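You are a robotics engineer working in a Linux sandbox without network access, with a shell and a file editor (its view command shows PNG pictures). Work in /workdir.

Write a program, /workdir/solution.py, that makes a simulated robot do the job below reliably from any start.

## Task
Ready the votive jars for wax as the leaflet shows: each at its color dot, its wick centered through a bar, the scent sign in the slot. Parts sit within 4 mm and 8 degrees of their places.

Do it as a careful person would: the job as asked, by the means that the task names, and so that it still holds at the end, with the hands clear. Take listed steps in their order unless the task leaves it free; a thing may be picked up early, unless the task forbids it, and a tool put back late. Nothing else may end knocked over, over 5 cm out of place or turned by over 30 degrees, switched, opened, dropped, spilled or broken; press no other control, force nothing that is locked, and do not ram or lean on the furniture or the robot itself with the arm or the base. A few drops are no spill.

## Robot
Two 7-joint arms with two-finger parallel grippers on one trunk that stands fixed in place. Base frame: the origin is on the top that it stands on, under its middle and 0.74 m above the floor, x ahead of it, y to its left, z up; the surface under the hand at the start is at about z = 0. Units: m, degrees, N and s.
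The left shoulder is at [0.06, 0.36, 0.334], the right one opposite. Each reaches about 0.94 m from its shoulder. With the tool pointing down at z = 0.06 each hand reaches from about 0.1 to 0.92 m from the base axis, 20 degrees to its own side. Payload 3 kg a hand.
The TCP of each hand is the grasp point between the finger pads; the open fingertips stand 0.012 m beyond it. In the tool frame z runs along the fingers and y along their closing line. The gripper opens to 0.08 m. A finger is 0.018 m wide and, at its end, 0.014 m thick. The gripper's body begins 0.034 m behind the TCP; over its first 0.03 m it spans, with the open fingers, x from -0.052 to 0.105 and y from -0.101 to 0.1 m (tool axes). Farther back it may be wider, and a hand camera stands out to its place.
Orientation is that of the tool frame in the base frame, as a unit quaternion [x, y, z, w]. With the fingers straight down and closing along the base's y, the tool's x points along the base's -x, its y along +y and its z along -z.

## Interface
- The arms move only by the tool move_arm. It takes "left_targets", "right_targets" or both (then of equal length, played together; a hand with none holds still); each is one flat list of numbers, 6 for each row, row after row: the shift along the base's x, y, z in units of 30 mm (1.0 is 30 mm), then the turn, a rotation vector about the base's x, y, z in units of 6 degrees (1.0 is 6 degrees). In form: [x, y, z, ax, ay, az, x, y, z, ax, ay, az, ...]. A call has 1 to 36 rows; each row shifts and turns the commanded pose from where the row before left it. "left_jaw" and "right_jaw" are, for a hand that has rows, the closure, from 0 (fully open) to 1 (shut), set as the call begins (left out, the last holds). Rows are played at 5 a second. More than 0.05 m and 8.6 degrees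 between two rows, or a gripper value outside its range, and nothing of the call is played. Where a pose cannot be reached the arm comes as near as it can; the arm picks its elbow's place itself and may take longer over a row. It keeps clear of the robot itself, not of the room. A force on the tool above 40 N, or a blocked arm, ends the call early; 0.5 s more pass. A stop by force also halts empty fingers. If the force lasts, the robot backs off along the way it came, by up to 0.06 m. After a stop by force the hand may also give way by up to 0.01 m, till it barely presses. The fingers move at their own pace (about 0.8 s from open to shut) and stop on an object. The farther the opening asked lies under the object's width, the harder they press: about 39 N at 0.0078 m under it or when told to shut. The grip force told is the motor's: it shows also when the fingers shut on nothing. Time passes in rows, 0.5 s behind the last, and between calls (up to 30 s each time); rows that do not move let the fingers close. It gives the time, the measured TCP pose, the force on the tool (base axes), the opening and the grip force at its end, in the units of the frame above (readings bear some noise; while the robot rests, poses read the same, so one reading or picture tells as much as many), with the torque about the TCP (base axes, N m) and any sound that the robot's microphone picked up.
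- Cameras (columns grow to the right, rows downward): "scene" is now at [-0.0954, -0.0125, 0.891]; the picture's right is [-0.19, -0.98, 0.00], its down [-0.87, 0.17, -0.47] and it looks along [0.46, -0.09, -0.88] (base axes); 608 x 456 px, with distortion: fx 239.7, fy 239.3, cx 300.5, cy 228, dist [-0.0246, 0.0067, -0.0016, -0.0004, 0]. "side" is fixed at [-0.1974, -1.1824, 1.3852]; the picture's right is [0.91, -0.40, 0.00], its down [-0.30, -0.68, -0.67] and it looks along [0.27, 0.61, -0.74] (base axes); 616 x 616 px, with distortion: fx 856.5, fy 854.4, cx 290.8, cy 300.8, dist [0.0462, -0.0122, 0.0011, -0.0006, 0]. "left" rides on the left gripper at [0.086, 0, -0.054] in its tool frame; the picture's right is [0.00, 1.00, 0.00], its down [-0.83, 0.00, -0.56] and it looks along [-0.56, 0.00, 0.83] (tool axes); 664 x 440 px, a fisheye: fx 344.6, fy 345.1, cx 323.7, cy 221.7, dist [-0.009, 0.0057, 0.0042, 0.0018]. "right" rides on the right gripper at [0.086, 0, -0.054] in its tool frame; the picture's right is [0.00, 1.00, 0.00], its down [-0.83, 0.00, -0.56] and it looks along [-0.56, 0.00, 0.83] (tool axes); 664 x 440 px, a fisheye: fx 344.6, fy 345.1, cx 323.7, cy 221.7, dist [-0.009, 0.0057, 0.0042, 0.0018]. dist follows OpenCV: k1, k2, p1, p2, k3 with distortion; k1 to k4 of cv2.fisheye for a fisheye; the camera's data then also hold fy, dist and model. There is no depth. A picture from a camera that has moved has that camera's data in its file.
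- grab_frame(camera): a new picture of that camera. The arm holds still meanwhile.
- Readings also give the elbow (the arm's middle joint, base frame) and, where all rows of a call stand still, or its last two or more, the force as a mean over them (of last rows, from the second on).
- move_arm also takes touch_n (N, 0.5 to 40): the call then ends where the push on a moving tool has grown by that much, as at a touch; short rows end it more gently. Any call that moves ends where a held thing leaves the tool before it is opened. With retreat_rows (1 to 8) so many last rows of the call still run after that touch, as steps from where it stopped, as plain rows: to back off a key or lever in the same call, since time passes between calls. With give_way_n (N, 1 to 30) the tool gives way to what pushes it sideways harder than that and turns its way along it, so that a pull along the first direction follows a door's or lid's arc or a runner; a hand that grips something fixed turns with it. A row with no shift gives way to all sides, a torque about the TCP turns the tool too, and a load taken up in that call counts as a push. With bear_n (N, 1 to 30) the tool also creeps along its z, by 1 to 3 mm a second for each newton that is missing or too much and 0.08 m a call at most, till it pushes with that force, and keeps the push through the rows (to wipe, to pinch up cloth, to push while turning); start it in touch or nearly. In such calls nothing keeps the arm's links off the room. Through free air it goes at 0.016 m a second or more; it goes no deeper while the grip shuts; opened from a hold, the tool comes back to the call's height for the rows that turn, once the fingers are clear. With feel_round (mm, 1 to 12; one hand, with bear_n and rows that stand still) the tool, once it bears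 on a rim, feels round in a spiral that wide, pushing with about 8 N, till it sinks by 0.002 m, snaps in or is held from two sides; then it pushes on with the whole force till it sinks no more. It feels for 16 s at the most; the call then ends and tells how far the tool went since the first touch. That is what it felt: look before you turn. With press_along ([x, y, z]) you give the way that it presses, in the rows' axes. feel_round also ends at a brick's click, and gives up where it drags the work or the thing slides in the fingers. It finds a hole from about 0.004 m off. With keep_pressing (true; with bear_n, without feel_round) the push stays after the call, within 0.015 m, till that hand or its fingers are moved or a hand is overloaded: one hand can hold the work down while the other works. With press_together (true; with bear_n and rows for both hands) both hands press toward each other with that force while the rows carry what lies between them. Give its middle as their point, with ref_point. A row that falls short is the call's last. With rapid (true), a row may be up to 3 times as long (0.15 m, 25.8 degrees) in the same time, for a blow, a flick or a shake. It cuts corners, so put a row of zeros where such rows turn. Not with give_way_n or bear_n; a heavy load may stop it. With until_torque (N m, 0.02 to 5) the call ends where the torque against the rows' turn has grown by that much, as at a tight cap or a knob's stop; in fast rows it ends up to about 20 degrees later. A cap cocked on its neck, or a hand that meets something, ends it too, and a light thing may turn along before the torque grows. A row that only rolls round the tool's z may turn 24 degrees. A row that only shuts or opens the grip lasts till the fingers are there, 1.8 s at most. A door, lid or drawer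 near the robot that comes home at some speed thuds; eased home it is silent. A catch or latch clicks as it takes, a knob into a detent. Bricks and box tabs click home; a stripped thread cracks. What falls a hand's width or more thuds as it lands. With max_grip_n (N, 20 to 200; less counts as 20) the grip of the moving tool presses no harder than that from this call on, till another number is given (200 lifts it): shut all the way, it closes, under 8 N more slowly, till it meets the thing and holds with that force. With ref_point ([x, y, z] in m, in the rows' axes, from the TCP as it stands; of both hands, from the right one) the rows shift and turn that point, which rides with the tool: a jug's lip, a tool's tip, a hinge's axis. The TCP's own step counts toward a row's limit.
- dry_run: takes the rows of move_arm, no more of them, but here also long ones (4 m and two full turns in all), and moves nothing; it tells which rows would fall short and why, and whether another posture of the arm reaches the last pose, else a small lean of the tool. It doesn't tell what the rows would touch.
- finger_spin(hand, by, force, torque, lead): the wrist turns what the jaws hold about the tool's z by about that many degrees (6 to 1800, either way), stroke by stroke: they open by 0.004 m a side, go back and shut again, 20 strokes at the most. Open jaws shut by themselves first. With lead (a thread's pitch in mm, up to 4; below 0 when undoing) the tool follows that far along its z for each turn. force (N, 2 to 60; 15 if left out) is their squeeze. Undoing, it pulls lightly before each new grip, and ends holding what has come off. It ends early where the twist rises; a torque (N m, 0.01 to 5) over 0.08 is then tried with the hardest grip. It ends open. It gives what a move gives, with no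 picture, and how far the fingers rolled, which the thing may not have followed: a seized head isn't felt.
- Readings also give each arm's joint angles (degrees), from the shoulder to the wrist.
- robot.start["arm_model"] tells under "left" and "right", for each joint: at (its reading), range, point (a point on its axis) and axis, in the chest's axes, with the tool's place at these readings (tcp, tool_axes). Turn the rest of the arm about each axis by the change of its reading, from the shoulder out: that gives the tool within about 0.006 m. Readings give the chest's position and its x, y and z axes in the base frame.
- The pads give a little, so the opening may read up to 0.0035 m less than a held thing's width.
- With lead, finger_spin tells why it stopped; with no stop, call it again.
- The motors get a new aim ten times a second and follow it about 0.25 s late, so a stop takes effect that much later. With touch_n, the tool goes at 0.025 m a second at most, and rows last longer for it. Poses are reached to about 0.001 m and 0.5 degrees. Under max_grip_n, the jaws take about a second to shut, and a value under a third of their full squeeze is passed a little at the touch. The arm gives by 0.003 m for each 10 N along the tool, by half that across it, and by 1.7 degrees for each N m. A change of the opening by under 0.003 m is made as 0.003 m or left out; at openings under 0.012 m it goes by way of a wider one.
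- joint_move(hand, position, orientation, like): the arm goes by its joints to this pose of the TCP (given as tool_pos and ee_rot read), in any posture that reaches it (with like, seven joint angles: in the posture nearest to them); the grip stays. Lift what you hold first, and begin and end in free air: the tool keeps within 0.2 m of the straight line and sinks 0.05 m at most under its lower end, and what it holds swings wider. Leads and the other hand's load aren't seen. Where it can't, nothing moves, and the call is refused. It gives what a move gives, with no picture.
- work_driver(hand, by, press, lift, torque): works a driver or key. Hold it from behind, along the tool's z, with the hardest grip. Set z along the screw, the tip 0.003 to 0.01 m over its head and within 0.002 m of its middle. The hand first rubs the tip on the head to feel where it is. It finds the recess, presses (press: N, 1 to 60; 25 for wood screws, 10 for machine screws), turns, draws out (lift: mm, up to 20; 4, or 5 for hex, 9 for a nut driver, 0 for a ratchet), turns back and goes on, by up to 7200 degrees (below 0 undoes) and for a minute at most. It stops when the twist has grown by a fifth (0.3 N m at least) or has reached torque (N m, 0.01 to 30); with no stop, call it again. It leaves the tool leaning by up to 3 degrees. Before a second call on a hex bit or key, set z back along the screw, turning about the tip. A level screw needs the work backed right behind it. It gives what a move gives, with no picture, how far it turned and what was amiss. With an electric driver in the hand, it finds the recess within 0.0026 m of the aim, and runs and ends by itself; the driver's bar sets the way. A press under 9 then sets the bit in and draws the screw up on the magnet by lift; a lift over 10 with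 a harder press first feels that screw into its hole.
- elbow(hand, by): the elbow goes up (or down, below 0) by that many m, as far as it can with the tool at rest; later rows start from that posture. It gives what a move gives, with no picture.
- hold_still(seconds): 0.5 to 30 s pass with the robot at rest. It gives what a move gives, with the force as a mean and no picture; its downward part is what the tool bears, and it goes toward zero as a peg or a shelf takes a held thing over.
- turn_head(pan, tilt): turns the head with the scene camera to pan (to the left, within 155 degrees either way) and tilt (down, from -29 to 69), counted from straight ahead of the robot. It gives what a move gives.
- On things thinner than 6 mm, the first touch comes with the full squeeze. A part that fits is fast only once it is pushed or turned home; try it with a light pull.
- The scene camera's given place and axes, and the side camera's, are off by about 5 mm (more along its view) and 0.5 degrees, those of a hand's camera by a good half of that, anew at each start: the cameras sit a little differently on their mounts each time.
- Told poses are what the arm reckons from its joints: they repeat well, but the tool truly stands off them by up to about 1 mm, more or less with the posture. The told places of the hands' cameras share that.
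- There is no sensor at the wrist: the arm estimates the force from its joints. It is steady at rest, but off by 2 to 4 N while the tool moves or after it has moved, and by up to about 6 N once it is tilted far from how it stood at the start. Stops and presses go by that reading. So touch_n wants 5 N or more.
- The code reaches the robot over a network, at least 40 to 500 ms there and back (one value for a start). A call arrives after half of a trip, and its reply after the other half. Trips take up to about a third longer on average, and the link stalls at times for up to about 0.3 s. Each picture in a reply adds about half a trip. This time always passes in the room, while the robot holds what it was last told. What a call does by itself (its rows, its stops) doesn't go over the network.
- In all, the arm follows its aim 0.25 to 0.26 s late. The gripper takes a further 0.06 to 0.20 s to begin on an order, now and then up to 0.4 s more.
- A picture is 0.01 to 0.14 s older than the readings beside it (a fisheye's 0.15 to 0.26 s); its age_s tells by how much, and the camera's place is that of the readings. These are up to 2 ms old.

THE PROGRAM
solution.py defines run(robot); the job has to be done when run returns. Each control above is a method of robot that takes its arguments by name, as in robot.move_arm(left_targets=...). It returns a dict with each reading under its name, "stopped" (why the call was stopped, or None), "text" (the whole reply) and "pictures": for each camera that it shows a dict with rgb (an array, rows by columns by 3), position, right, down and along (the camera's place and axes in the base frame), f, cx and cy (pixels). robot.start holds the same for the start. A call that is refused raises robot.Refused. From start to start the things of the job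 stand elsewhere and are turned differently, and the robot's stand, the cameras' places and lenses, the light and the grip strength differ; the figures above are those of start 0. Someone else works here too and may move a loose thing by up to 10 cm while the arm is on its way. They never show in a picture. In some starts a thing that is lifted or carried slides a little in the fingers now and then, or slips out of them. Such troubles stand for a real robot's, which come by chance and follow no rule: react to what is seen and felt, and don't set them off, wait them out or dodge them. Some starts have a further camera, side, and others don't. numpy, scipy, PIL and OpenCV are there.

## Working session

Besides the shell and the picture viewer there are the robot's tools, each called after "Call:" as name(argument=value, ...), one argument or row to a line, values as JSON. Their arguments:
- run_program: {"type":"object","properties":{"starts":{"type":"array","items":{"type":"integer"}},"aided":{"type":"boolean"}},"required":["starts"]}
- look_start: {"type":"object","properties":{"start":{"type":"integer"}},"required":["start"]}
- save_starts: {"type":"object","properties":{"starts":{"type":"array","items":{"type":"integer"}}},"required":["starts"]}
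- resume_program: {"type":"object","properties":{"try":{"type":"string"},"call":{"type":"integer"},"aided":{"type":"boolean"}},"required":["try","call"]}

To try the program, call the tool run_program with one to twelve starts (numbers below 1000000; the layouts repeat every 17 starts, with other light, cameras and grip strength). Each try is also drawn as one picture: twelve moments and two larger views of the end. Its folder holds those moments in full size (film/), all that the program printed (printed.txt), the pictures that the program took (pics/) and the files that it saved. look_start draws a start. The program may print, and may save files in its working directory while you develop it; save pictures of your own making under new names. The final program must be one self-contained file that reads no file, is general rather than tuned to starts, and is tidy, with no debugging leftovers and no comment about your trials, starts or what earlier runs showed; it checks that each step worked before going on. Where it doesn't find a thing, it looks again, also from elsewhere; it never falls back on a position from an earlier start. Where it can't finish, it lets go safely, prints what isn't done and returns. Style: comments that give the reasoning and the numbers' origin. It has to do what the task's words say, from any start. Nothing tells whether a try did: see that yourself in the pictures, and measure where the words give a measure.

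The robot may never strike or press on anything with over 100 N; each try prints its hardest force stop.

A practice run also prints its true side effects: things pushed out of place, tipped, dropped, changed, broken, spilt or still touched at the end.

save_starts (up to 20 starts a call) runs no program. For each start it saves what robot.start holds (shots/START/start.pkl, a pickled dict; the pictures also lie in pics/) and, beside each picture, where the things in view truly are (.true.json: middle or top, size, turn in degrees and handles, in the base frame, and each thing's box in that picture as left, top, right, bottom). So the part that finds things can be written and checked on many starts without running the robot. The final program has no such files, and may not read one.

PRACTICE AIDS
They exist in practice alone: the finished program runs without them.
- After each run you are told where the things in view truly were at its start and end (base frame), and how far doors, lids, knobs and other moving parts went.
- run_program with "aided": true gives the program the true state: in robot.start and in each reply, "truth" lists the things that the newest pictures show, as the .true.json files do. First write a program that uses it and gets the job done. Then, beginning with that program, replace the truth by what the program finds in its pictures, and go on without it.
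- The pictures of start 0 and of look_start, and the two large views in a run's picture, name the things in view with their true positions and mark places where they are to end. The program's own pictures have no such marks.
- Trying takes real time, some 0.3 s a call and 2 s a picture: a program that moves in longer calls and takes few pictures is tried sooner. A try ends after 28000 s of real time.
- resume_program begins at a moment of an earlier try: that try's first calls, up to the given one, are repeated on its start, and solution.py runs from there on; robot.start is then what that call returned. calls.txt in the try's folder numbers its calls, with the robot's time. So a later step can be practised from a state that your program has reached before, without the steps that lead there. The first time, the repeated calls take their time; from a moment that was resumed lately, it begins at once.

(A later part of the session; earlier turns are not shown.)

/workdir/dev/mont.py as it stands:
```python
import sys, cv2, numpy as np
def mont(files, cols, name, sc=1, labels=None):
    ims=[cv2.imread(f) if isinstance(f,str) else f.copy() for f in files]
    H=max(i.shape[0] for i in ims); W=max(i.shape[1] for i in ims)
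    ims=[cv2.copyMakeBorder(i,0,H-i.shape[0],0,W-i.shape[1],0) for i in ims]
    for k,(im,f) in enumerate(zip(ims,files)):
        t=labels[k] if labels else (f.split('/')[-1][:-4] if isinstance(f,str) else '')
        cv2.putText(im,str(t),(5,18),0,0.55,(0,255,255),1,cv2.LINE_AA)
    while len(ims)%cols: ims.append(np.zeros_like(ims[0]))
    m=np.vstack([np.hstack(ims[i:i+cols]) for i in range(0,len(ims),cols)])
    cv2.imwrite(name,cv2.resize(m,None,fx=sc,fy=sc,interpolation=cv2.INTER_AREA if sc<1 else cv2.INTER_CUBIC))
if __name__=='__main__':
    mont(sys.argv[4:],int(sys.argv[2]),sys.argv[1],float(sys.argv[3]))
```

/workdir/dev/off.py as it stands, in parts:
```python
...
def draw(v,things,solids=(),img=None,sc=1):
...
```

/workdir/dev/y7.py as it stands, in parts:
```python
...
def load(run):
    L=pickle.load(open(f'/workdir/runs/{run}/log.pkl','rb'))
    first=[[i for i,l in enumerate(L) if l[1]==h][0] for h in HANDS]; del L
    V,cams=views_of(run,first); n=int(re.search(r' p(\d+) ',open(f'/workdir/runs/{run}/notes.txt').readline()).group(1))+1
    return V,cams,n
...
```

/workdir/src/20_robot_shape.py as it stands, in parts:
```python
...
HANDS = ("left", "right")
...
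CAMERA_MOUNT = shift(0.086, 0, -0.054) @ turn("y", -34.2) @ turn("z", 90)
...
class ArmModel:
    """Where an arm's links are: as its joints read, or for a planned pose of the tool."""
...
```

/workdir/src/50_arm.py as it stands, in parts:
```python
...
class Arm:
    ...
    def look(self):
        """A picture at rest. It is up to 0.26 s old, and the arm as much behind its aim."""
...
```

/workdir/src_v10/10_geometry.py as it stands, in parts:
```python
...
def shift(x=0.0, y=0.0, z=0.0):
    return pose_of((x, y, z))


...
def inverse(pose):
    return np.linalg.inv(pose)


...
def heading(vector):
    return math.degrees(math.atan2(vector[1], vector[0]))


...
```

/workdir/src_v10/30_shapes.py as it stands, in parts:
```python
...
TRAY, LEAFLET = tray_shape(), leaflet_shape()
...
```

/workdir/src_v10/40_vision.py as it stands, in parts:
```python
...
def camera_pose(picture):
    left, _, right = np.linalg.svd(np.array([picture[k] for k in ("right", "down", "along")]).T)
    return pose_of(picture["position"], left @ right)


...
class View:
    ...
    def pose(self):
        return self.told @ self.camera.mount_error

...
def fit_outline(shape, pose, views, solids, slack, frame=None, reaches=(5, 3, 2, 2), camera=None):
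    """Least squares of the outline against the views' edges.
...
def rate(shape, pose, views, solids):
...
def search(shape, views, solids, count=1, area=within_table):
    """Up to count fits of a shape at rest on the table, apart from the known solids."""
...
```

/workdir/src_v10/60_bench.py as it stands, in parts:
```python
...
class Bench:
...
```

```bash
cd /workdir/dev; cat > r2.py <<'EOF'
from off import *
import os
for s in sorted(os.listdir('/workdir/shots'),key=int):
    S=pickle.load(open(f'/workdir/shots/{s}/start.pkl','rb')); out=[]
    for h in HANDS:
        m=ArmModel(S['arm_model'][h],S['chest position']); pose=shift(*m.chest)@m.tool
        mount=inverse(pose)@camera_pose(S['pictures'][h]); d=inverse(CAMERA_MOUNT)@mount
        out.append(f"{np.round(d[:3,3]*1000,1)} {np.round(Rotation.from_matrix(d[:3,:3]).as_rotvec(degrees=True),2)} tool {np.round(1000*(pose[:3,3]-S[h+'_tool_pos']),1)}")
    print(s,*out)
EOF
python3 r2.py
```

```text
0 [-1.1 -0.2  0.5] [0.01 0.04 0.07] tool [-0.   0.   0.4] [-0.4  0.9 -0.9] [-0.02  0.04  0.06] tool [ 0.1 -0.   0.1]
1 [-0.9 -0.   0.5] [-0.    0.1   0.03] tool [-0.1 -0.1  0.1] [-0.3  1.2 -0.8] [0.01 0.09 0.04] tool [-0.1  0.   0.2]
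2 [-0.  -1.2 -0.6] [-0.06 -0.03 -0.11] tool [ 0.2 -0.1  0.2] [-0.3 -0.1 -1.3] [-0.05 -0.03 -0.11] tool [ 0.2 -0.1  0.1]
3 [ 0.6 -1.7  0.2] [ 0.05  0.02 -0.02] tool [-0.1  0.   0. ] [ 0.4  0.3 -1.1] [ 0.04  0.01 -0.04] tool [0.  0.1 0. ]
4 [ 0.9 -0.7  0.1] [-0.02  0.05 -0.01] tool [ 0.2 -0.1 -0.1] [ 0.6  0.4 -1.2] [-0.01  0.03 -0.01] tool [ 0.1 -0.1 -0. ]
5 [ 0.8 -0.8 -0.1] [ 0.06 -0.06  0.14] tool [-0.2 -0.  -0.1] [ 0.1  0.1 -1.3] [ 0.05 -0.05  0.15] tool [ 0.1 -0.1  0.1]
6 [ 0.9 -0.4 -0.4] [ 0.02 -0.04  0.01] tool [ 0.1 -0.1  0.1] [ 0.2 -0.1 -1.3] [-0.   -0.05 -0.  ] tool [-0.1  0.   0.1]
7 [-0.8  0.5  0.4] [-0.04 -0.03 -0.03] tool [-0.1  0.   0.1] [-0.1  1.  -0.8] [-0.07 -0.03 -0.03] tool [-0.1  0.  -0.2]
8 [ 0.7 -1.2 -0.4] [0.02 0.06 0.04] tool [0.  0.  0.2] [-0.1  0.  -1.5] [0.03 0.08 0.02] tool [0.1 0.  0.1]
9 [-0.9  0.7  0.9] [-0.12  0.02  0.04] tool [-0.2  0.   0.2] [ 0.2  1.1 -0.7] [-0.11  0.    0.03] tool [-0.1  0.1  0.1]
10 [-0.8 -0.3  0.1] [-0.    0.08  0.03] tool [-0.1 -0.2  0. ] [-0.1  0.7 -1. ] [-0.02  0.07  0.03] tool [0.1 0.  0.2]
11 [0.7 0.1 0. ] [-0.02  0.03 -0.04] tool [0.1 0.  0. ] [ 0.4  0.3 -1. ] [-0.04  0.02 -0.02] tool [0.  0.  0.1]
12 [0.  0.6 0.6] [-0.06  0.05  0.05] tool [ 0.  -0.1 -0. ] [ 0.6  0.9 -0.8] [-0.05  0.05  0.04] tool [-0.1 -0.2 -0.1]
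13 [-0.4  0.8  0.6] [-0.02 -0.01 -0.06] tool [0.1 0.  0.2] [ 0.4  1.2 -1.3] [-0.03 -0.02 -0.07] tool [0.  0.2 0. ]
14 [ 0.7 -0.5  0.2] [-0.04 -0.05 -0.06] tool [-0.1  0.2  0.3] [ 0.2  0.2 -1.2] [-0.02 -0.06 -0.05] tool [-0.1  0.2  0.2]
15 [ 0.1 -1.2 -0.4] [ 0.04  0.04 -0.07] tool [ 0.  -0.1  0.3] [-0.4  0.3 -1.4] [ 0.06  0.05 -0.08] tool [-0.3 -0.2  0.1]
16 [-1.  -0.7 -0.1] [0.01 0.08 0.04] tool [ 0.1  0.  -0. ] [-0.7  0.8 -1.1] [-0.01  0.08  0.02] tool [ 0.1  0.  -0.2]
17 [-1.1 -0.4 -0. ] [-0.02 -0.05  0.09] tool [ 0.   0.1 -0.5] [-0.4  0.9 -0.9] [-0.05 -0.05  0.08] tool [ 0.1  0.1 -0.1]
51 [ 0.9 -0.1  0.4] [0.05 0.03 0.01] tool [-0.1  0.   0.2] [ 0.7  0.4 -1.1] [0.05 0.01 0.02] tool [ 0.1 -0.2  0.3]
68 [ 0.6 -1.  -0.5] [-0.02 -0.01 -0.09] tool [-0.1 -0.1  0. ] [-0.1  0.4 -1.5] [-0.02 -0.   -0.09] tool [-0.1  0.1  0.2]
69 [ 0.9 -0.9 -0.3] [ 0.02 -0.01 -0.07] tool [ 0.1 -0.1 -0. ] [ 0.2  0.  -1.9] [ 0.02 -0.01 -0.06] tool [-0.1 -0.2 -0.1]
70 [-0.4  0.3  0.5] [-0.07 -0.02 -0.01] tool [-0.1 -0.2  0.3] [ 0.1  0.7 -0.7] [-0.08 -0.02  0.01] tool [0.1 0.  0.1]
71 [-1.1 -0.6 -0.1] [ 0.   -0.04  0.07] tool [0.1 0.  0.1] [-0.6  0.8 -1. ] [ 0.01 -0.04  0.05] tool [-0.1  0.   0.2]
72 [0.1 0.7 0.2] [ 0.02 -0.02  0.1 ] tool [ 0.  -0.2 -0.3] [ 0.4  1.  -1.1] [ 0.04 -0.03  0.09] tool [-0.2 -0.1 -0.1]
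73 [ 0.7 -1.1 -0.3] [-0.02 -0.07  0.1 ] tool [-0.1  0.   0. ] [-0.3 -0.  -1.4] [-0.04 -0.07  0.1 ] tool [-0.1 -0.1  0. ]
74 [-0.5 -0.1  0.1] [ 0.02 -0.07 -0.02] tool [ 0.  -0.2 -0.2] [-0.3  0.9 -1. ] [ 0.04 -0.06 -0.03] tool [-0.1 -0.2 -0.2]
75 [ 0.7 -0.2  0.1] [ 0.02  0.01 -0.05] tool [-0.2  0.1  0.1] [ 0.2  0.3 -1. ] [ 0.    0.02 -0.06] tool [0.  0.  0.2]
76 [ 0.9 -0.4  0.3] [-0.   -0.    0.07] tool [0.1 0.1 0.2] [ 0.6 -0.1 -1.2] [-0.01  0.    0.09] tool [0.  0.  0.3]
77 [-0.7  0.3  1.2] [-0.   -0.03 -0.02] tool [0.  0.2 0. ] [-0.   0.9 -0.6] [-0.   -0.03 -0.02] tool [0.1 0.1 0.1]
78 [-1.4 -0.6  0.3] [-0.02  0.01 -0.03] tool [-0.1  0.   0.1] [-0.6  1.  -1.1] [-0.02  0.02 -0.03] tool [-0.3  0.1  0.3]
79 [-0.7  0.4  0.7] [-0.03  0.   -0.  ] tool [-0.1  0.1  0.2] [ 0.   1.1 -0.6] [-0.03 -0.02 -0.02] tool [0.1 0.  0.2]
80 [-1.2 -0.  -0. ] [ 0.04 -0.02  0.01] tool [-0.1  0.2 -0. ] [-0.7  1.2 -1.2] [ 0.02 -0.01  0.  ] tool [ 0.   0.2 -0.2]
81 [ 0.7 -1.  -0.3] [-0.01 -0.05  0.03] tool [ 0.   0.  -0.1] [-0.1 -0.1 -1.6] [-0.01 -0.04  0.02] tool [-0.1 -0.1  0.1]
82 [0.6 0.  0.3] [ 0.   -0.06  0.  ] tool [0.2 0.1 0. ] [ 0.4  0.  -1.1] [-0.03 -0.06 -0.01] tool [ 0.2  0.  -0.2]
83 [ 1.3 -0.5 -0. ] [-0.04 -0.07 -0.09] tool [0.1 0.1 0. ] [ 0.4  0.3 -2.1] [-0.06 -0.05 -0.07] tool [ 0.   0.1 -0.2]
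84 [-0.8 -0.4 -0. ] [-0.03  0.    0.01] tool [0.  0.  0.2] [-0.5  0.8 -0.8] [-0.03  0.01 -0.  ] tool [-0.2 -0.2  0.2]
85 [-0.5 -0.7 -0. ] [-0.04  0.05  0.02] tool [-0.2 -0.1  0. ] [-0.4  0.5 -1.1] [-0.05  0.05  0.01] tool [ 0.1 -0.1  0. ]
106 [-0.6  0.2  0.8] [ 0.06 -0.04 -0.04] tool [ 0.1 -0.3  0.1] [ 0.5  1.3 -0.9] [ 0.05 -0.02 -0.04] tool [ 0.  -0.3  0.2]
107 [-0.8 -0.2  0.1] [0.03 0.05 0.09] tool [-0.1 -0.3 -0.2] [-0.3  1.  -0.8] [0.04 0.04 0.09] tool [-0.2  0.   0.3]
216 [-1.2 -0.1  0.4] [-0.09  0.06  0.01] tool [-0.3 -0.2  0. ] [-0.5  1.1 -1. ] [-0.09  0.05  0.01] tool [-0.1  0.1 -0.1]
301 [ 0.7 -1.1 -0.3] [-0.02  0.01  0.04] tool [-0.  -0.2  0.2] [-0.1 -0.2 -1.3] [-0.02  0.02  0.04] tool [0.1 0.  0.2]
```

```bash
cd /workdir/dev; cat > r3.py <<'EOF'
from off import *
S=pickle.load(open('/workdir/shots/216/start.pkl','rb'))
L=pickle.load(open('/workdir/runs/x216/log.pkl','rb'))
class R:
    start=S; Refused=Exception
    def grab_frame(s,camera): return {'pictures':{camera:s.p}}
rb=R(); b=Bench(rb); arm=b.arms[1]; V=[]
for tag,h,p,r in L:
    rb.p=p; b.readings=r; V.append(arm.look())
print(arm.camera.white)
fits=[(i,fit) for i,v in enumerate(V[:4]) for fit in search(TRAY,[v],[])]
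for i,f in fits: print(i,f.pose[:3,3],heading(f.pose[:3,0]),f[1:])
best=max([f for i,f in fits],key=evidence)
fit=fit_outline(TRAY,best.pose,V,[],np.array([.01,.01,1e-5,.05,.05,3]),reaches=(10,7,4,3,2,2),camera=arm.camera)
print(fit.pose[:3,3],heading(fit.pose[:3,0]),fit[1:]); print(arm.camera.mount_error, Rotation.from_matrix(arm.camera.mount_error[:3,:3]).as_rotvec(degrees=True))
for v in V: print(rate(TRAY,fit.pose,[v],[])[1:])
cv2.imwrite('/workdir/v/m.png',np.vstack([np.hstack([draw(V[i],[(TRAY,fit.pose)]) for i in r]) for r in ((0,3),(4,5))]))
EOF
python3 r3.py
```

```text
[175. 164. 142.]
0 [0.355 0.282 0.   ] 0.217590602378635 (np.float64(1.0), np.float32(0.9556198), 178)
[ 0.356  0.283 -0.   ] 0.047658598903564275 (np.float64(0.6468646864686468), np.float32(0.57019055), 606)
[[ 1.    -0.005  0.011 -0.007]
 [ 0.005  1.     0.003 -0.003]
 [-0.011 -0.003  1.     0.004]
 [ 0.     0.     0.     1.   ]] [-0.176  0.64   0.268]
(np.float64(0.8426966292134831), np.float32(0.84473693), 178)
(np.float64(0.0), np.float32(0.0), 0)
(np.float64(0.9230769230769231), np.float32(0.65719634), 13)
(np.float64(0.8444444444444444), np.float32(0.70149297), 45)
(np.float64(0.8465909090909091), np.float32(0.93407923), 176)
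(np.float64(0.2422680412371134), np.float32(-0.048125867), 194)
```

```bash
cd /workdir/dev; cat ../src/30_shapes.py | sed -n 1,249p | grep -n -i -B2 -A22 "def _tray\|TRAY =" | head -90; ls -d ../runs/04[6-9]*/log.pkl ../runs/05*/log.pkl; df -h /workdir | tail -1
```

```text
../runs/046_start106/log.pkl
../runs/046_start107/log.pkl
../runs/046_start69/log.pkl
../runs/046_start79/log.pkl
../runs/047_start0/log.pkl
../runs/047_start3/log.pkl
../runs/047_start4/log.pkl
../runs/047_start5/log.pkl
../runs/048_start200/log.pkl
../runs/048_start201/log.pkl
../runs/048_start202/log.pkl
../runs/048_start203/log.pkl
../runs/048_start204/log.pkl
../runs/048_start205/log.pkl
../runs/049_start206/log.pkl
../runs/049_start207/log.pkl
../runs/049_start210/log.pkl
../runs/049_start211/log.pkl
../runs/049_start212/log.pkl
../runs/049_start213/log.pkl
../runs/051_start214/log.pkl
../runs/051_start215/log.pkl
../runs/051_start216/log.pkl
../runs/051_start217/log.pkl
../runs/051_start218/log.pkl
../runs/051_start305/log.pkl
/dev/vda        252G   14G   68G  17% /
```

```bash
cd /workdir; cat src/30_shapes.py
```

```text
# ----------------------------------------------------------------------------
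# The things' shapes, measured from close pictures. Each has its origin under its middle.
# ----------------------------------------------------------------------------

COLOURS = ("amber", "green", "blue")
TRAY_TOP, RECESS_FLOOR, RECESS_SPACING = 0.022, 0.010, 0.100
DOT_X, SLOT_X, SLOT_FLOOR = -0.0413, 0.0583, 0.010     # from the recesses, away from the robot
JAR_RADIUS, JAR_HEIGHT, JAR_FLOOR = 0.027, 0.062, 0.008
WICK_HEIGHT, WICK_RADIUS, TAB_RADIUS = 0.090, 0.0016, 0.010
BAR_LENGTH, BAR_WIDTH, BAR_HEIGHT, BAR_NOTCH = 0.084, 0.018, 0.014, 0.004
SIGN_LENGTH, SIGN_THICKNESS, SIGN_HEIGHT, SIGN_IN_BLOCK = 0.080, 0.005, 0.060, 0.008
SIGN_FACING = turn("z", -90)                            # as it stands in the slot
UP = np.array([0.0, 0.0, 1.0])

# An outline is a stack of edge points, each with these six rows. An edge shows where just
# one of its two faces looks at the camera. The thing's colour is expected at INSET inside it.
POINT, TANGENT, FACE, OTHER_FACE, OUTWARD, INSET = range(6)


def rectangle(xs, ys):
    return np.array([(xs[i], ys[j], 0) for i, j in ((0, 0), (1, 0), (1, 1), (0, 1))], float)


def border(corners, spacing):
    """Points along a counterclockwise polygon, with its direction and outward normal."""
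    for start, end in zip(corners, np.roll(corners, -1, 0)):
        count, along = math.ceil(norm(end - start) / spacing), unit(end - start)
        for share in (np.arange(count) + 0.5) / count:
            yield start + share * (end - start), along, np.cross(along, UP)


def prism(corners, zs, spacing, inset):
    edges = [(point + z * UP, along, side, cap, side + cap, inset * UP)
             for point, along, side in border(corners, spacing)
             for z, cap in zip(zs, (-UP, UP))]
    sides = np.cross(unit(np.roll(corners, -1, 0) - corners), UP)
    count = int((zs[1] - zs[0]) / spacing)
    edges += [(corner + (zs[0] + (zs[1] - zs[0]) * (i + 0.5) / count) * UP, UP, before, after,
               before + after, inset * UP)
              for corner, before, after in zip(corners, np.roll(sides, 1, 0), sides)
              for i in range(count)]
    return np.array(edges)


def mark(corners, z, spacing, inset):
    """The border of a hole or a print in a face that looks up."""
    return np.array([(point + z * UP, along, UP, 0 * UP, -side, inset * UP)
                     for point, along, side in border(corners, spacing)])


def moved(outline, pose):
    result = outline.copy()
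    result[:, :INSET] = outline[:, :INSET] @ pose[:3, :3].T
    result[:, POINT] += pose[:3, 3]
    return result


# A way of lying on the table: the pose, the turn after which it looks the same (0: any),
# how many regrips it is from the usual way, and a point that then shows the thing's colour.
Rest = collections.namedtuple("Rest", "pose period steps spot", defaults=[0, None])
# A way of holding: the tool's pose in the thing's frame, the width held, and a cost.
Grip = collections.namedtuple("Grip", "pose width cost")
PAD = np.array([(x, 0, z) for x in np.linspace(-0.008, 0.008, 17)
                for z in np.linspace(-0.005, 0.011, 17)])


class Shape:
    """What room a kind of thing takes, what it looks like, and how it lies and is held.

    It is sought at patches of spot_colour that are at most spot_size across. Turned about
    its z by any multiple of symmetry (degrees), it is the same thing.
    """

    def __init__(self, name, colour, solids, outline, rests=(), spot_size=0.0, symmetry=360,
                 spot_colour=None):
        self.name, self.colour, self.solids = name, colour, solids
        self.outline = np.concatenate(outline)
        self.middle = solids[0].pose[:3, 3]
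        self.rests = [rest._replace(spot=apply(rest.pose, rest.spot or self.middle))
                      for rest in rests]
        self.spot_size, self.spot_colour = spot_size, spot_colour or colour
        self.is_round = symmetry < 90
        self.spins = np.array([turn("z", angle) for angle in range(0, 360, symmetry)])
        self.spin_costs = np.zeros(len(self.spins))
        self.grips = []

    def add_grips(self, frame, width, cost, backs, step=15):
        """Grips that close along the frame's y, coming from all round it.

        The TCP stays back from the frame's origin by one of backs. A grip costs the more, the
        less the pads cover, the more it leans from the upright, and the less the camera sees.
        """
        grips = []
        for angle, back in itertools.product(range(step - 180, 181, step), backs):
            pose = frame @ turn("y", angle) @ pose_of(axes=TOOL_DOWN) @ shift(z=-back)
            pad = apply(pose, PAD)
            cover = np.mean(np.min([solid.distance(pad) for solid in self.solids], 0) < 0)
            if cover and clearance(pose[None], HAND_BODY, self.solids, 0.01)[0] > 0.004:
                shown = share_in_view(apply(inverse(pose), self.outline[::4, POINT]), width)
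                grips.append((pose, cover, cost + (min(abs(angle), 90) / 60) ** 2
                              + 3 * max(0, 0.5 - shown)))
        most = max(cover for _, cover, _ in grips)
        self.grips += [Grip(pose, width, price + 0.6 * (1 - cover / most))
                       for pose, cover, price in grips if cover > 0.22 * most]

    def nearest(self, pose, reference):
        """Of the poses that are the same thing, the one turned least from the reference."""
        relative = pose[:3, :3].T @ reference[:3, :3]
        angle = heading((relative[0, 0] + relative[1, 1], relative[1, 0] - relative[0, 1]))
        step = 360 / len(self.spins)
        return pose @ turn("z", angle if self.is_round else step * round(angle / step))

    def error(self, pose, goal):
        """Distance of the middle and angle between two poses of it."""
        return (norm(apply(pose, self.middle) - apply(goal, self.middle)),
                apart(pose, self.nearest(goal, pose))[1])

    def rest_of(self, pose):
        """The way of lying that is nearest to a pose, told by how its axes stand to the upright."""
        def unlikeness(rest):
            sides = 0 if self.is_round else norm(np.abs(pose[2, :2]) - np.abs(rest.pose[2, :2]))
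            return sides + abs(pose[2, 2] - rest.pose[2, 2]) + rest.steps * 1e-3

        return min(self.rests, key=unlikeness)


def jar_shape(colour):
    # The glass looks grey toward its outline, so its colour is sought well inside.
    # Its rim is a lighter ring, whose two borders are edges without a change of colour.
    outline = [prism(ring(36) * JAR_RADIUS, (0, JAR_HEIGHT), 0.008, 0.008),
               mark(ring(36) * JAR_RADIUS, JAR_HEIGHT, 1, 0),
               mark(ring(36) * 0.024, JAR_HEIGHT, 1, 0)]
    rests = [Rest(np.eye(4), 0), Rest(shift(z=JAR_RADIUS) @ turn("y", 90), 360, 1),
             Rest(shift(z=JAR_HEIGHT) @ turn("y", 180), 0, 2)]
    jar = Shape(f"{colour} jar", colour, [cylinder(JAR_RADIUS, (0, JAR_HEIGHT))], outline,
                rests, 0.075, 15)
    jar.add_grips(shift(z=JAR_HEIGHT - 0.012), 2 * JAR_RADIUS, 0, [0])
    jar.add_grips(shift(z=0.012), 2 * JAR_RADIUS, 0.5, [0])
    return jar


def wick_shape():
    # The stem's foot is hidden in a collar on the tab.
    stem = prism(ring(10) * WICK_RADIUS, (0.008, WICK_HEIGHT), 0.005, WICK_RADIUS)
    outline = [stem[stem[:, POINT, 2] > 0.009], prism(ring(20) * TAB_RADIUS, (0, 0.001), 1, 0.003)]
    # Lying, it rests on its tab's rim and its tip.
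    lean = math.degrees(math.asin((TAB_RADIUS - WICK_RADIUS) / WICK_HEIGHT))
    rests = [Rest(np.eye(4), 0, 0, (0, 0, 0)),
             Rest(shift(z=TAB_RADIUS) @ turn("y", 90 + lean), 360, 1)]
    solids = [cylinder(WICK_RADIUS, (0, WICK_HEIGHT)), cylinder(TAB_RADIUS, (0, 0.001))]
    wick = Shape("wick", "pale", solids, outline, rests, 0.03, 15)
    wick.add_grips(shift(z=WICK_HEIGHT - 0.009), 2 * WICK_RADIUS, 0, [0])
    # A lying wick is 3 to 8 mm off the table, so only the fingers' very ends get round it.
    for z, cost in ((0.048, 1), (0.024, 1.5), (0.068, 1.5)):
        wick.add_grips(shift(z=z), 2 * WICK_RADIUS, cost, np.arange(0.009, 0.016, 0.0015), step=10)
    return wick


def bar_shape():
    half, foot, notch = BAR_LENGTH / 2, 0.030, 0.0275
    profile = np.array([(-half, 0), (-foot, 0), (-notch, BAR_NOTCH), (notch, BAR_NOTCH),
                        (foot, 0), (half, 0), (half, BAR_HEIGHT), (-half, BAR_HEIGHT)])
    body = prism(np.pad(profile, ((0, 0), (0, 1))), (-BAR_WIDTH / 2, BAR_WIDTH / 2), 0.0045, 0.004)
    # The hole is 5 mm wide on top, and sunk to 12 mm underneath.
    outline = [moved(body, turn("x", 90)), mark(ring(12) * 0.0025, BAR_HEIGHT, 1, 0.002),
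               moved(mark(ring(16) * 0.006, -BAR_NOTCH, 1, 0.002), turn("x", 180))]
    rests = [Rest(np.eye(4), 180), Rest(shift(z=half) @ turn("y", 90), 360, 1),
             Rest(shift(z=BAR_WIDTH / 2) @ turn("x", 90), 360, 2),
             Rest(shift(z=BAR_HEIGHT) @ turn("x", 180), 180, 2)]
    ys = (-BAR_WIDTH / 2, BAR_WIDTH / 2)
    solids = [box((-half, half), ys, (BAR_NOTCH, BAR_HEIGHT))]
    solids += [box((side * foot, side * half), ys, (0, BAR_NOTCH)) for side in (-1, 1)]
    bar = Shape("bar", "tan", solids, outline, rests, 0.045, 180)
    for x in (0, -0.014, 0.014, -0.026, 0.026, -0.036, 0.036):
        # Held by its top 4 mm only, it has little to spare if it slides.
        for cost, backs in ((0, [0.004, 0.0095]), (0.9, [0.0125])):
            bar.add_grips(shift(x, 0, 0.009), BAR_WIDTH, cost + 15 * abs(x), backs)
    for x, side in itertools.product((-0.034, 0.034), (-90, 90)):
        bar.add_grips(shift(x, 0, BAR_HEIGHT / 2) @ turn("x", side), BAR_HEIGHT, 1, [0.003, 0.008])
    return bar


def plain_box(name, colour, size, spacing, inset, spot_size, other_rests=()):
    xs, ys, zs = (-size[0] / 2, size[0] / 2), (-size[1] / 2, size[1] / 2), (0, size[2])
    return Shape(name, colour, [box(xs, ys, zs)], [prism(rectangle(xs, ys), zs, spacing, inset)],
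                 [Rest(np.eye(4), 180), *other_rests], spot_size, 180)


def sign_shape():
    fallen = [Rest(shift(z=SIGN_LENGTH / 2) @ turn("y", 90), 360, 1),
              Rest(shift(z=SIGN_THICKNESS / 2) @ turn("x", -90), 180, 2),
              Rest(shift(z=SIGN_HEIGHT) @ turn("y", 180), 180, 2)]
    sign = plain_box("sign", "dark", (SIGN_LENGTH, SIGN_THICKNESS, SIGN_HEIGHT), 0.004, 0.002, 0.08,
                     fallen)
    # Both faces bear the print. Still, the one that was in front stays there if that is easy.
    sign.spin_costs[1] = 1.2
    # The hand's camera has it edge-on. Only its short edges then tell where it is, so these
    # get more points, and a grip costs more if it doesn't show one of the lower two.
    short = sign.outline[np.abs(sign.outline[:, TANGENT, 1]) > 0.9]
    sign.outline = np.vstack([sign.outline] + [moved(short, shift(y=y)) for y in (-4e-4, 4e-4)])
    for x in (0, -0.022, 0.022, -0.031, 0.031):
        sign.add_grips(shift(x, 0, SIGN_HEIGHT), SIGN_THICKNESS, 10 * abs(x),
                       [-0.003, 0.001, 0.004])
    for index, grip in enumerate(sign.grips):
        foot = (math.copysign(SIGN_LENGTH / 2, grip.pose[0, 0]), 0, 0)
        beyond = (grip.pose @ CAMERA_MOUNT)[0, 3] / foot[0] > 1.4
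        if not (beyond and share_in_view(apply(inverse(grip.pose), [foot]), grip.width)):
            sign.grips[index] = grip._replace(cost=grip.cost + 1.2)
    # Lying flat, it is taken across its long edges with the fingers' very ends.
    for x, side in itertools.product((0.018, 0.03), (-90, 90)):
        sign.add_grips(shift(x, 0, SIGN_HEIGHT / 2) @ turn("x", side), SIGN_HEIGHT, 1.5,
                       np.arange(0.0105, 0.015, 0.001), step=10)
    return sign


def tray_shape():
    xs, ys = (-0.0522, 0.0747), (-0.150, 0.150)
    body = prism(rectangle(xs, ys), (0, TRAY_TOP), 0.008, 0.004)
    # The foot's edge lies in the tray's own shadow; only the top's edges are sharp.
    outline = [body[body[:, OTHER_FACE, 2] > 0.5],
               mark(rectangle((SLOT_X - 0.00315, SLOT_X + 0.00315), (-0.041, 0.041)),
                    TRAY_TOP, 0.005, 0.003)]
    outline += [mark(ring(16) * 0.007 + (DOT_X, i * RECESS_SPACING, 0), TRAY_TOP, 1, 0.002)
                for i in (-1, 0, 1)]
    lugs = box((-0.011, 0.011), (-0.169, 0.169), (0, 0.005))
    return Shape("tray", "cream", [box(xs, ys, (0, TRAY_TOP)), lugs], outline,
                 [Rest(np.eye(4), 360, 0, (DOT_X, 0, TRAY_TOP))], 0.02, spot_colour="dot")


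def leaflet_shape():
    """A board that leans back at 60 degrees from its origin, on a foot and a prop."""
    lean, xs, ys = turn("y", -60.2), (0, 0.305), (-0.21, 0.21)
    board = prism(rectangle(xs, ys), (-0.004, 0), 0.015, 0.004)
    solids = [box(xs, ys, (-0.05, 0)).at(lean), box((0.002, 0.195), ys, (0, 0.006)),
              box((0.1, 0.195), ys, (0, 0.17))]
    return Shape("leaflet", "cream", solids, [moved(board[board[:, OTHER_FACE, 2] > 0.5], lean)])


JARS = {colour: jar_shape(colour) for colour in COLOURS}
JAR_WALL = [box((0.024, JAR_RADIUS), (-0.008, 0.008), (0, JAR_HEIGHT)).at(turn("z", angle))
            for angle in range(0, 360, 30)]
WICK, BAR, SIGN = wick_shape(), bar_shape(), sign_shape()
TRAY, LEAFLET = tray_shape(), leaflet_shape()
BLOCK = plain_box("sign block", "tan", (0.094, 0.032, 0.026), 0.005, 0.004, 0.06)
WAX_BOX = plain_box("wax box", "tan", (0.16, 0.10, 0.14), 0.012, 0.006, 0.2)
TIN = Shape("oil tin", "olive", [cylinder(0.035, (0, 0.11))],
            [prism(ring(24) * 0.035, (0, 0.11), 0.01, 0.016)], [Rest(np.eye(4), 0)], 0.1)
```

```bash
cd /workdir; cat src/70_handling.py
```

```text
# ----------------------------------------------------------------------------
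# Taking a thing and putting it down
# ----------------------------------------------------------------------------

RUN_UP = 0.008          # how far behind a thing the fingers come down to push it
FINGER_ROOM = 0.009     # the least by which open fingers are wider than the thing
# Where a thing is tried, in mm from its place along its own x and y, till it goes in.
TRIES = ((0, 0), (0, 0), (2, 0), (-2, 0), (0, 1.5), (0, -1.5))
# The slot is 1 mm wider than the sign, which is no more than the arm's scatter. So each try
# of the sign is a series of light dips, this many mm to its side.
DIPS = (0, 0.4, -0.4, 0.8, -0.8, 1.2, -1.2, 1.6, -1.6)
SEATED = 0.006          # after a touch the hand gives way by up to 4 mm; a rim is 10 mm higher

# A move of a thing to a goal: the arm, its tool's pose where it takes the thing, and the width
# held. With no width, the shut fingers push the thing along the table.
Plan = collections.namedtuple("Plan", "cost thing goal arm pick width")


def free_height(shape, pose, obstacles):
    """How far above a pose a thing is 0.01 m clear of all that it stands in or beside."""
    heights = np.arange(0.01, 0.13, 0.002)
    gaps = clearance(np.array([shift(z=height) @ pose for height in heights]), shape.solids,
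                     obstacles, 0.012)
    return heights[gaps < 0.0095].max(initial=0.008) + 0.002


def widest_opening(pose, width, obstacles):
    """Fingers that open wider forgive more, as far as there is room."""
    poses = np.array([pose @ shift(z=-HOVER * share) for share in (0, 0.3, 0.6, 1)])
    tightest = clearance(poses, fingers(width + FINGER_ROOM), obstacles, 0.004).min()
    for room in (0.022, 0.015):
        if clearance(poses, fingers(width + room), obstacles, 0.004).min() > tightest - 0.0005:
            return width + room
    return width + FINGER_ROOM


def grip_costs(arm, shape, pose, obstacles, wanted=True):
    """For each wanted grip and each spin of a thing at a pose: the cost and the tool's pose."""
    poses = pose @ shape.spins @ np.array([grip.pose for grip in shape.grips])[:, None]
    widths = np.array([grip.width for grip in shape.grips])
    costs = np.full(poses.shape[:2], np.inf)
    rise = free_height(shape, pose, obstacles)
    for width in np.unique(widths):
        index = (widths == width) & wanted
        costs[index] = arm.grade(poses[index].reshape(-1, 4, 4), width + FINGER_ROOM, obstacles,
                                 rise).reshape(-1, len(shape.spins))
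    # Other things being equal, the camera stays toward the shoulder, with the wrist unwound.
    outward = unit((pose[:3, 3] - arm.model.shoulder) * (1, 1, 0))
    return costs + 0.1 * (1 + poses[:, :, :3, 0] @ outward), poses


def between_pads(held, grip):
    """A thing's pose in the tool frame once the pads have squared and centred it."""
    pitch = heading((held[:3, :3] @ grip[:3, :3])[[2, 0], 2])
    return shift(*apply(held, grip[:3, 3]) * (1, 0, 1)) @ turn("y", pitch) @ inverse(grip)


def pushing_poses(thing, direction):
    """The tool's poses behind a flat thing: square to it, the shut fingers 2 mm off the table."""
    poses = tool_poses([(*thing.middle[:2], 0.002, heading(direction) + yaw, pitch, 0)
                        for yaw in range(0, 360, 90) for pitch in (0, -25, 25, -50, 50)])
    tips = apply(poses, np.concatenate([solid.pose[:3, 3] + solid.samples @ solid.pose[:3, :3].T
                                        for solid in fingers(0)[:2]])) - poses[:, None, :3, 3]
    back = ((thing.middle - thing.points) @ direction).max() + (tips @ direction).max(1) + RUN_UP
    poses[:, :3, 3] -= np.outer(back, direction) + np.outer(tips[:, :, 2].min(1), UP)
    return poses


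def way_down(rise):
    """A thing's poses, from its place, on the way down from just above the entry."""
    # The joints' friction sets the tool aside by up to 1 mm, alike all the way down.
    # So each short stretch measures it, and the next one makes up for it.
    # The last ones are for a thing that sits higher in the fingers than it seemed.
    return [shift(z=height) for height in (rise - 0.004, rise - 0.007, -0.002, -0.007, -0.02)]


def way_into_slot(end, lean):
    """The sign's poses on its way into a slot that has no chamfer and 1 mm to spare at each end.

    Leaning, it has the corner under the fingers go in first, well inside the slot, while the
    other stays 1.5 mm or more over the rim. The first is pushed to the slot's end, and from
    0.5 mm short of that the other is sure to fit.
    """
    corner, rim = shift(end * SIGN_LENGTH / 2), TRAY_TOP - SLOT_FLOOR
    dipped = rim - np.clip(SIGN_LENGTH * math.sin(math.radians(lean)) - 0.0015, 0.004, 0.007)
    inside, pushed, home = (-0.003, 0.003, 0.0025) if lean else (0, 0, 0)
    steps = ((inside, rim + 0.007, lean), (inside, rim + 0.004, lean), (inside, dipped, lean),
             (pushed, dipped, lean), (home, rim - 0.008, 0), (home, -0.007, 0))
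    return np.array([shift(end * along, 0, height) @ corner @ turn("y", end * angle)
                     @ inverse(corner) for along, height, angle in steps])


class Handler:
    def __init__(self, bench):
        self.bench = bench
        self.failed_picks = []

    def plans(self, things, goals, crowd=()):
        """The ways to move one of these things of a kind to one of the goals, best first.

        The crowd are further solids that may stand round when the thing is taken.
        """
        bench, shape, plans = self.bench, things[0].shape, []
        own_costs = np.array([grip.cost for grip in shape.grips])
        for arm in bench.arms:
            picks = {thing: grip_costs(arm, shape, thing.pose,
                                       [*bench.obstacles(arm, [thing], parked=True), *crowd])
                     for thing in things}
            wanted = np.any([np.isfinite(costs) for costs, _ in picks.values()], (0, 2))
            obstacles = bench.obstacles(arm, things, parked=True)
            # Changing arms takes time, since the other one has to make way.
            extra = own_costs + (0 if bench.other(arm).is_parked else 0.4)
            for goal in goals if wanted.any() else []:
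                placing, _ = grip_costs(arm, shape, goal, obstacles, wanted)
                placing = np.min([np.roll(placing, -spin, 1) + cost
                                  for spin, cost in enumerate(shape.spin_costs)], 0)
                for thing, (picking, poses) in picks.items():
                    costs = extra[:, None] + picking + placing + self.mistrust(poses)
                    plans += [Plan(costs[i].min(), thing, goal, arm, poses[i, costs[i].argmin()],
                                   shape.grips[i].width)
                              for i in np.argsort(costs.min(1))[:2] if np.isfinite(costs[i].min())]
        return sorted(plans, key=lambda plan: plan.cost)

    def mistrust(self, poses):
        """What has just gone wrong is tried again only when there is little else."""
        return sum(1.5 * (norm((poses - pick)[..., :3, 3]) < 0.02)
                   * (np.abs(poses - pick)[..., :3, :3].max((-1, -2)) < 0.4)
                   for pick in self.failed_picks)

    def taking_cost(self, thing):
        return min(grip_costs(arm, thing.shape, thing.pose,
                              self.bench.obstacles(arm, [thing], parked=True))[0].min()
                   for arm in self.bench.arms)

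    def ways_to_push(self, thing):
        """Pushes of a thing that lies on the table, toward a place where a hand can take it."""
        bench, shape, plans = self.bench, thing.shape, []
        heights = thing.points[:, 2]
        if shape not in (BAR, SIGN) or heights.min() > 0.004 or heights.max() > 0.04:
            return []
        lengths = np.array([0, 0.015, 0.03, 0.05, 0.07, 0.09, 0.115, 0.14, 0.17, 0.2])
        with bench.imagining([each for each in bench.things if each is not thing]):
            for side in range(0, 360, 90):
                direction = turn("z", heading(thing.pose[:3, 0]) + side)[:3, 0]
                way = np.array([shift(*length * direction) for length in lengths])
                gaps = clearance(way @ thing.pose, shape.solids, bench.surroundings()[1:], 0.005)
                way = way[np.minimum.accumulate(gaps) > gaps[0] - 0.001]
                onward = [self.taking_cost(Thing(shape, step @ thing.pose)) + 10 * length
                          for step, length in zip(way, lengths)]
                last, poses = np.argmin(onward), pushing_poses(thing, direction)
                for arm in bench.arms if last else []:
                    obstacles = bench.obstacles(arm, parked=True)
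                    costs = np.maximum.accumulate([arm.grade(step @ poses, 0, obstacles, 0)
                                                   for step in way[:last + 1]])
                    costs += onward[last] + np.abs(poses[:, 2, 0]) + self.mistrust(poses)
                    # Where the hand can't go all the way in one posture, it goes a part.
                    plans += [Plan(costs[end].min() + 30 * (lengths[last] - lengths[end]), thing,
                                   way[end] @ thing.pose, arm, poses[costs[end].argmin()], 0)
                              for end in range(1, last + 1) if np.isfinite(costs[end].min())]
        return sorted(plans, key=lambda plan: plan.cost)

    def table_goals(self, thing, rests, avoid=()):
        """Poses of a thing at the roomiest places on the table, near ones preferred."""
        bench, goals = self.bench, []
        grid = np.array([(x, y, 0.02) for x in np.arange(0.14, 0.6, 0.02)
                         for y in np.arange(min(bench.known_ys), max(bench.known_ys), 0.02)])
        solids = bench.surroundings([thing])[1:] + [
            solid for arm in bench.arms for solid in arm.model.pedestal]
        room = np.min([solid.distance(grid) for solid in solids], 0)
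        merit = np.minimum(room, 0.13) - 0.1 * norm(grid - thing.middle)
        merit[(room < 0.065) | (norm(grid - thing.middle) < 0.04)] = -np.inf
        for other in avoid:
            merit[norm(grid - other.middle) < 0.2] = -np.inf
        for _ in range(6):
            if np.isinf(merit.max()):
                break
            spot = grid[merit.argmax()]
            merit[norm(grid - spot) < 0.09] = -np.inf
            for rest in rests:
                centred = shift(*-apply(rest.pose, thing.shape.middle)[:2]) @ rest.pose
                goals += [shift(*spot[:2]) @ turn("z", yaw) @ centred
                          for yaw in range(0, rest.period or 1, 45)]
        return goals

    def move(self, plans):
        """Carries out the first of the plans for which the arm has a way; tells if it had one."""
        for plan in plans[:8]:
            note('plan', plan.thing.shape.name, round(plan.cost, 2), plan.arm.hand, states_of(plan.pick)[0], '->', plan.goal[:3, 3])
            self.failed_picks.append(plan.pick)
            try:
                taken = self.take(plan) if plan.width else self.push(plan)
            except NoWay as e:
                note('noway', e)
                continue
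            if taken:
                self.put(plan.arm, plan.goal)
                self.failed_picks.pop()
                self.bench.shunned.clear()
            return True
        return False

    def push(self, plan):
        bench, arm, thing = self.bench, plan.arm, plan.thing
        planned, way = thing.pose, (plan.goal - thing.pose)[:3, 3]
        bench.other(arm).park()
        arm.travel(plan.pick @ shift(z=-HOVER), 0.0)
        if not (bench.check([thing], [arm.look()], strict=True)
                and thing.shape.error(thing.pose, planned)[0] < 0.004):
            return
        arm.slide(plan.pick, 0.006, touch_n=TOUCH)
        if apart(arm.pose, plan.pick)[0] < 0.003:
            arm.slide(shift(*way + RUN_UP * unit(way)) @ plan.pick, 0.005, touch_n=TOUCH)
            thing.pose, thing.is_vouched = plan.goal, False
        arm.slide(arm.pose @ shift(z=-HOVER), 0.012)
        bench.check([thing], [arm.look()], strict=True)

    def take(self, plan):
        """Takes the thing up. Returns False if it was not as the plan has it."""
        bench, arm, thing = self.bench, plan.arm, plan.thing
        shape, planned = thing.shape, thing.pose
        grip = inverse(planned) @ plan.pick
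        bench.other(arm).park()
        obstacles = bench.obstacles(arm, [thing])
        rise = free_height(shape, planned, obstacles)
        arm.travel(plan.pick @ shift(z=-HOVER), widest_opening(plan.pick, plan.width, obstacles))
        if not arm.reaches(np.array([plan.pick, shift(z=rise) @ plan.pick])):
            raise NoWay(f"the {arm.hand} arm would fall short of the {shape.name}")
        for back in (HOVER, 0):
            view = arm.look()
            others = [other for other in bench.on_table() if back and other is not thing]
            seen = [bench.check([thing], [view], strict=back > 0), bench.check(others, [view])]
            distance, angle = shape.error(thing.pose, planned)
            if not all(seen) or distance > 0.006 or angle > 8:
                return False
            pick = shape.nearest(thing.pose, planned) @ grip
            if apart(arm.pose, pick @ shift(z=-back))[0] > 0.002:
                arm.slide(pick @ shift(z=-back))
            if back:
                arm.way_out = arm.pose
                if arm.slide(pick, 0.006, touch_n=TOUCH) and apart(arm.pose, pick)[0] > 0.005:
                    bench.lose(thing)
                    raise Trouble(f"the fingers met something on their way to the {shape.name}")
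        # Bar and sign may be held far off their middles; glass and wax get the lightest grip.
        arm.set_fingers(0, max_grip_n=200 if shape in (BAR, SIGN) else 20)
        arm.load, arm.width, arm.source = thing, plan.width, thing.pose
        for each in bench.things:
            each.is_vouched = False
        arm.grip = between_pads(inverse(arm.pose) @ shape.nearest(thing.pose, planned), grip)
        note('held', arm.grip @ grip, arm.opening)
        if not arm.holds():
            raise Trouble(f"the fingers shut to {1000 * arm.opening:.0f} mm on the {shape.name}")
        arm.way_out = None
        arm.slide(shift(z=rise) @ arm.pose, 0.006)
        self.see_load(arm)
        return True

    def see_load(self, arm):
        """Looks how the thing sits in the fingers; returns the view and how far it has slid."""
        thing = arm.load
        if thing.shape is SIGN:
            # Right over a slot, the dark sign's end can't be told from the dark slot's.
            asides = arm.pose @ [shift(y=-0.009), shift(y=0.009)]
            _, gaps = arm.judge(asides, arm.carried(), self.bench.obstacles(arm))
            if gaps.max() > 0.002:
                arm.slide(asides[gaps.argmax()])
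        view = arm.look()
        if not arm.holds():
            raise Trouble(f"the {thing.shape.name} slipped out of the fingers")
        expected = arm.pose @ arm.grip
        fit = fit_held(thing.shape, expected, arm.pose, view, self.bench.solids([thing]))
        thing.pose = thing.shape.nearest(fit.pose, expected)
        note('load', thing, fit, 'SLID' if thing.shape.error(thing.pose, expected)[0] > .002 else '', inverse(arm.pose) @ thing.pose @ inverse(arm.grip), round(arm.opening, 4))
        arm.grip = inverse(arm.pose) @ thing.pose
        return view, thing.shape.error(thing.pose, expected)

    def bring_over(self, arm, goal):
        """Carries the load to just above the goal; returns the goal as turned, and the height."""
        shape = arm.load.shape
        obstacles = self.bench.obstacles(arm)
        rise = free_height(shape, goal, obstacles)
        poses = goal @ shape.spins @ inverse(arm.grip)
        costs = arm.grade(poses, arm.width + FINGER_ROOM, obstacles, rise, planning=False)
        costs += shape.spin_costs + [apart(pose, arm.pose)[1] / 300 for pose in poses]
        for index in np.argsort(costs)[:min(4, np.isfinite(costs).sum())]:
            with contextlib.suppress(NoWay):
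                arm.travel(shift(z=rise) @ poses[index])
                return goal @ shape.spins[index], rise
        raise NoWay(f"the {shape.name} can't be brought to its place as it is held")

    def work_into_slot(self, arm, aim):
        to_tool = inverse(arm.grip)
        # Edge-on, a turn of several degrees in the fingers can escape the camera.
        for lean in (10, 7, 4, 0):
            track = aim @ way_into_slot(np.sign(to_tool[0, 3]) or 1, lean)
            ease, gaps = arm.judge(track[:-1] @ to_tool, HAND_BODY, self.bench.obstacles(arm))
            if gaps.min() > 0.001 and ease.min() > -0.1:
                break
        note('lean', lean, ease.min(), gaps.min())
        for dip in DIPS:
            poses = track @ shift(y=dip / 1000) @ to_tool
            if arm.feel_down(poses[:3]):
                # A corner is in. The way goes on from where the slot's end stops it.
                arm.feel_down(poses[3:4])
                shortfall = (arm.pose - poses[3])[:3, 3] @ aim[:3, 0]
                note('shortfall', round(shortfall * 1000, 1))
                arm.feel_down(shift(*shortfall * aim[:3, 0]) @ poses[4:])
                return
            arm.slide(shift(z=0.005) @ arm.pose)
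            if not arm.holds():
                return

    def lower(self, arm, aim, rise):
        """Lowers the load till it touches; returns by how much it stays above its aim."""
        arm.way_out = shift(z=rise) @ aim @ inverse(arm.grip)
        if arm.load.shape is SIGN and self.bench.is_over_tray(aim[:3, 3]):
            self.work_into_slot(arm, aim)
        else:
            arm.feel_down(way_down(rise) @ aim @ inverse(arm.grip))
        return (arm.pose @ arm.grip - aim)[2, 3]

    def put(self, arm, goal):
        bench, thing = self.bench, arm.load
        for count, offset in enumerate(TRIES):
            for _ in range(4):
                aim, rise = self.bring_over(arm, goal)
                view, (distance, angle) = self.see_load(arm)
                if distance < 0.003 and angle < 3:
                    break
            as_seen = bench.tray_shift(view) @ aim if bench.is_over_tray(aim[:3, 3]) else aim
            short = self.lower(arm, as_seen @ shift(*0.001 * np.array(offset)), rise)
            # A wick or a bar can be caught only 35 mm or more up, so less than
            # that is a slide in the fingers, which the camera may miss.
            is_down = short < (0.02 if thing.shape in (WICK, BAR) else SEATED)
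            if is_down and thing.shape is WICK and short > 0.002 and not count:
                # Its tab is then farther along the line of sight, and may have missed the
                # well in the jar's floor. Let go on that well's rim, the wick would tip.
                arm.grip = inverse(arm.pose) @ shift(z=0.001 - short) @ arm.pose @ arm.grip
                note('rehang', short)
            elif is_down or not arm.holds():
                break
            arm.come_out()
        else:
            raise Trouble(f"the {thing.shape.name} stops {1000 * short:.0f} mm above its place")
        if short > 0.001 and arm.holds():
            arm.slide(shift(z=-min(short, 0.003)) @ arm.pose, 0.002)
        self.let_go(arm)
        thing.pose, view = aim, bench.trued(arm.look())
        bench.check([thing], [view], strict=True)
        bench.check([other for other in bench.parts() if other is not thing
                     and norm(other.middle - thing.middle) < 0.04], [view])

    def feel_mouth(self, jar):
        """A glass jar looks much alike from both ends, so shut fingers feel which one is up."""
        bench = self.bench
        # The tips, 0.012 m beyond the TCP, are sent 0.01 m deep; half of that shows a mouth.
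        poses = tool_poses([(*jar.middle + (JAR_HEIGHT / 2 + 0.002) * UP, yaw, 0, 0)
                            for yaw in range(0, 360, 15)])
        costs = [(cost, arm, pose) for arm in bench.arms for cost, pose in zip(
            arm.grade(poses, 0, bench.obstacles(arm, [jar], parked=True), 0), poses)]
        cost, arm, pose = min(costs, key=lambda each: each[0])
        if np.isinf(cost):
            return
        bench.other(arm).park()
        arm.travel(pose @ shift(z=-HOVER), 0.0)
        if bench.check([jar], [arm.look()], strict=True):
            arm.way_out = arm.pose
            arm.feel_down([shift(*(jar.middle - pose[:3, 3])[:2]) @ pose])
            is_open = (arm.pose - pose)[2, 3] < 0.005
            arm.come_out()
            if is_open != (jar.pose[2, 2] > 0):
                jar.pose = jar.pose @ shift(z=JAR_HEIGHT) @ turn("y", 180)
            jar.is_doubtful = not is_open
            note('mouth', jar, is_open)

    def let_go(self, arm):
        thing, obstacles = arm.load, self.bench.obstacles(arm)
        thing.pose, arm.load = arm.pose @ arm.grip, None
        arm.set_fingers(widest_opening(arm.pose, arm.width, obstacles))
        arm.way_out = arm.pose @ shift(z=-HOVER)
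        arm.come_out()

    def set_down(self, arm):
        """Lowers what the fingers still hold onto whatever is below, and lets go."""
        thing = arm.load
        if not thing:
            return
        if arm.holds():
            arm.slide(shift(z=-arm.pose[2, 3]) @ arm.pose, 0.004, touch_n=TOUCH)
        self.let_go(arm)
        # It is sought below where it left the fingers.
        thing.pose = shift(z=-thing.pose[2, 3]) @ thing.pose
        self.bench.lose(thing)

    def empty_hand(self, arm):
        """Puts a load on a free place, else where it came from, else down where it is."""
        if arm.holds():
            arm.come_out()
            rests = sorted(arm.load.shape.rests, key=lambda rest: rest.steps)
            goals = [goal for rest in rests for goal in self.table_goals(arm.load, [rest])]
            for goal in goals + [arm.source]:
                with contextlib.suppress(NoWay):
                    self.put(arm, goal)
                    return
        self.set_down(arm)
```

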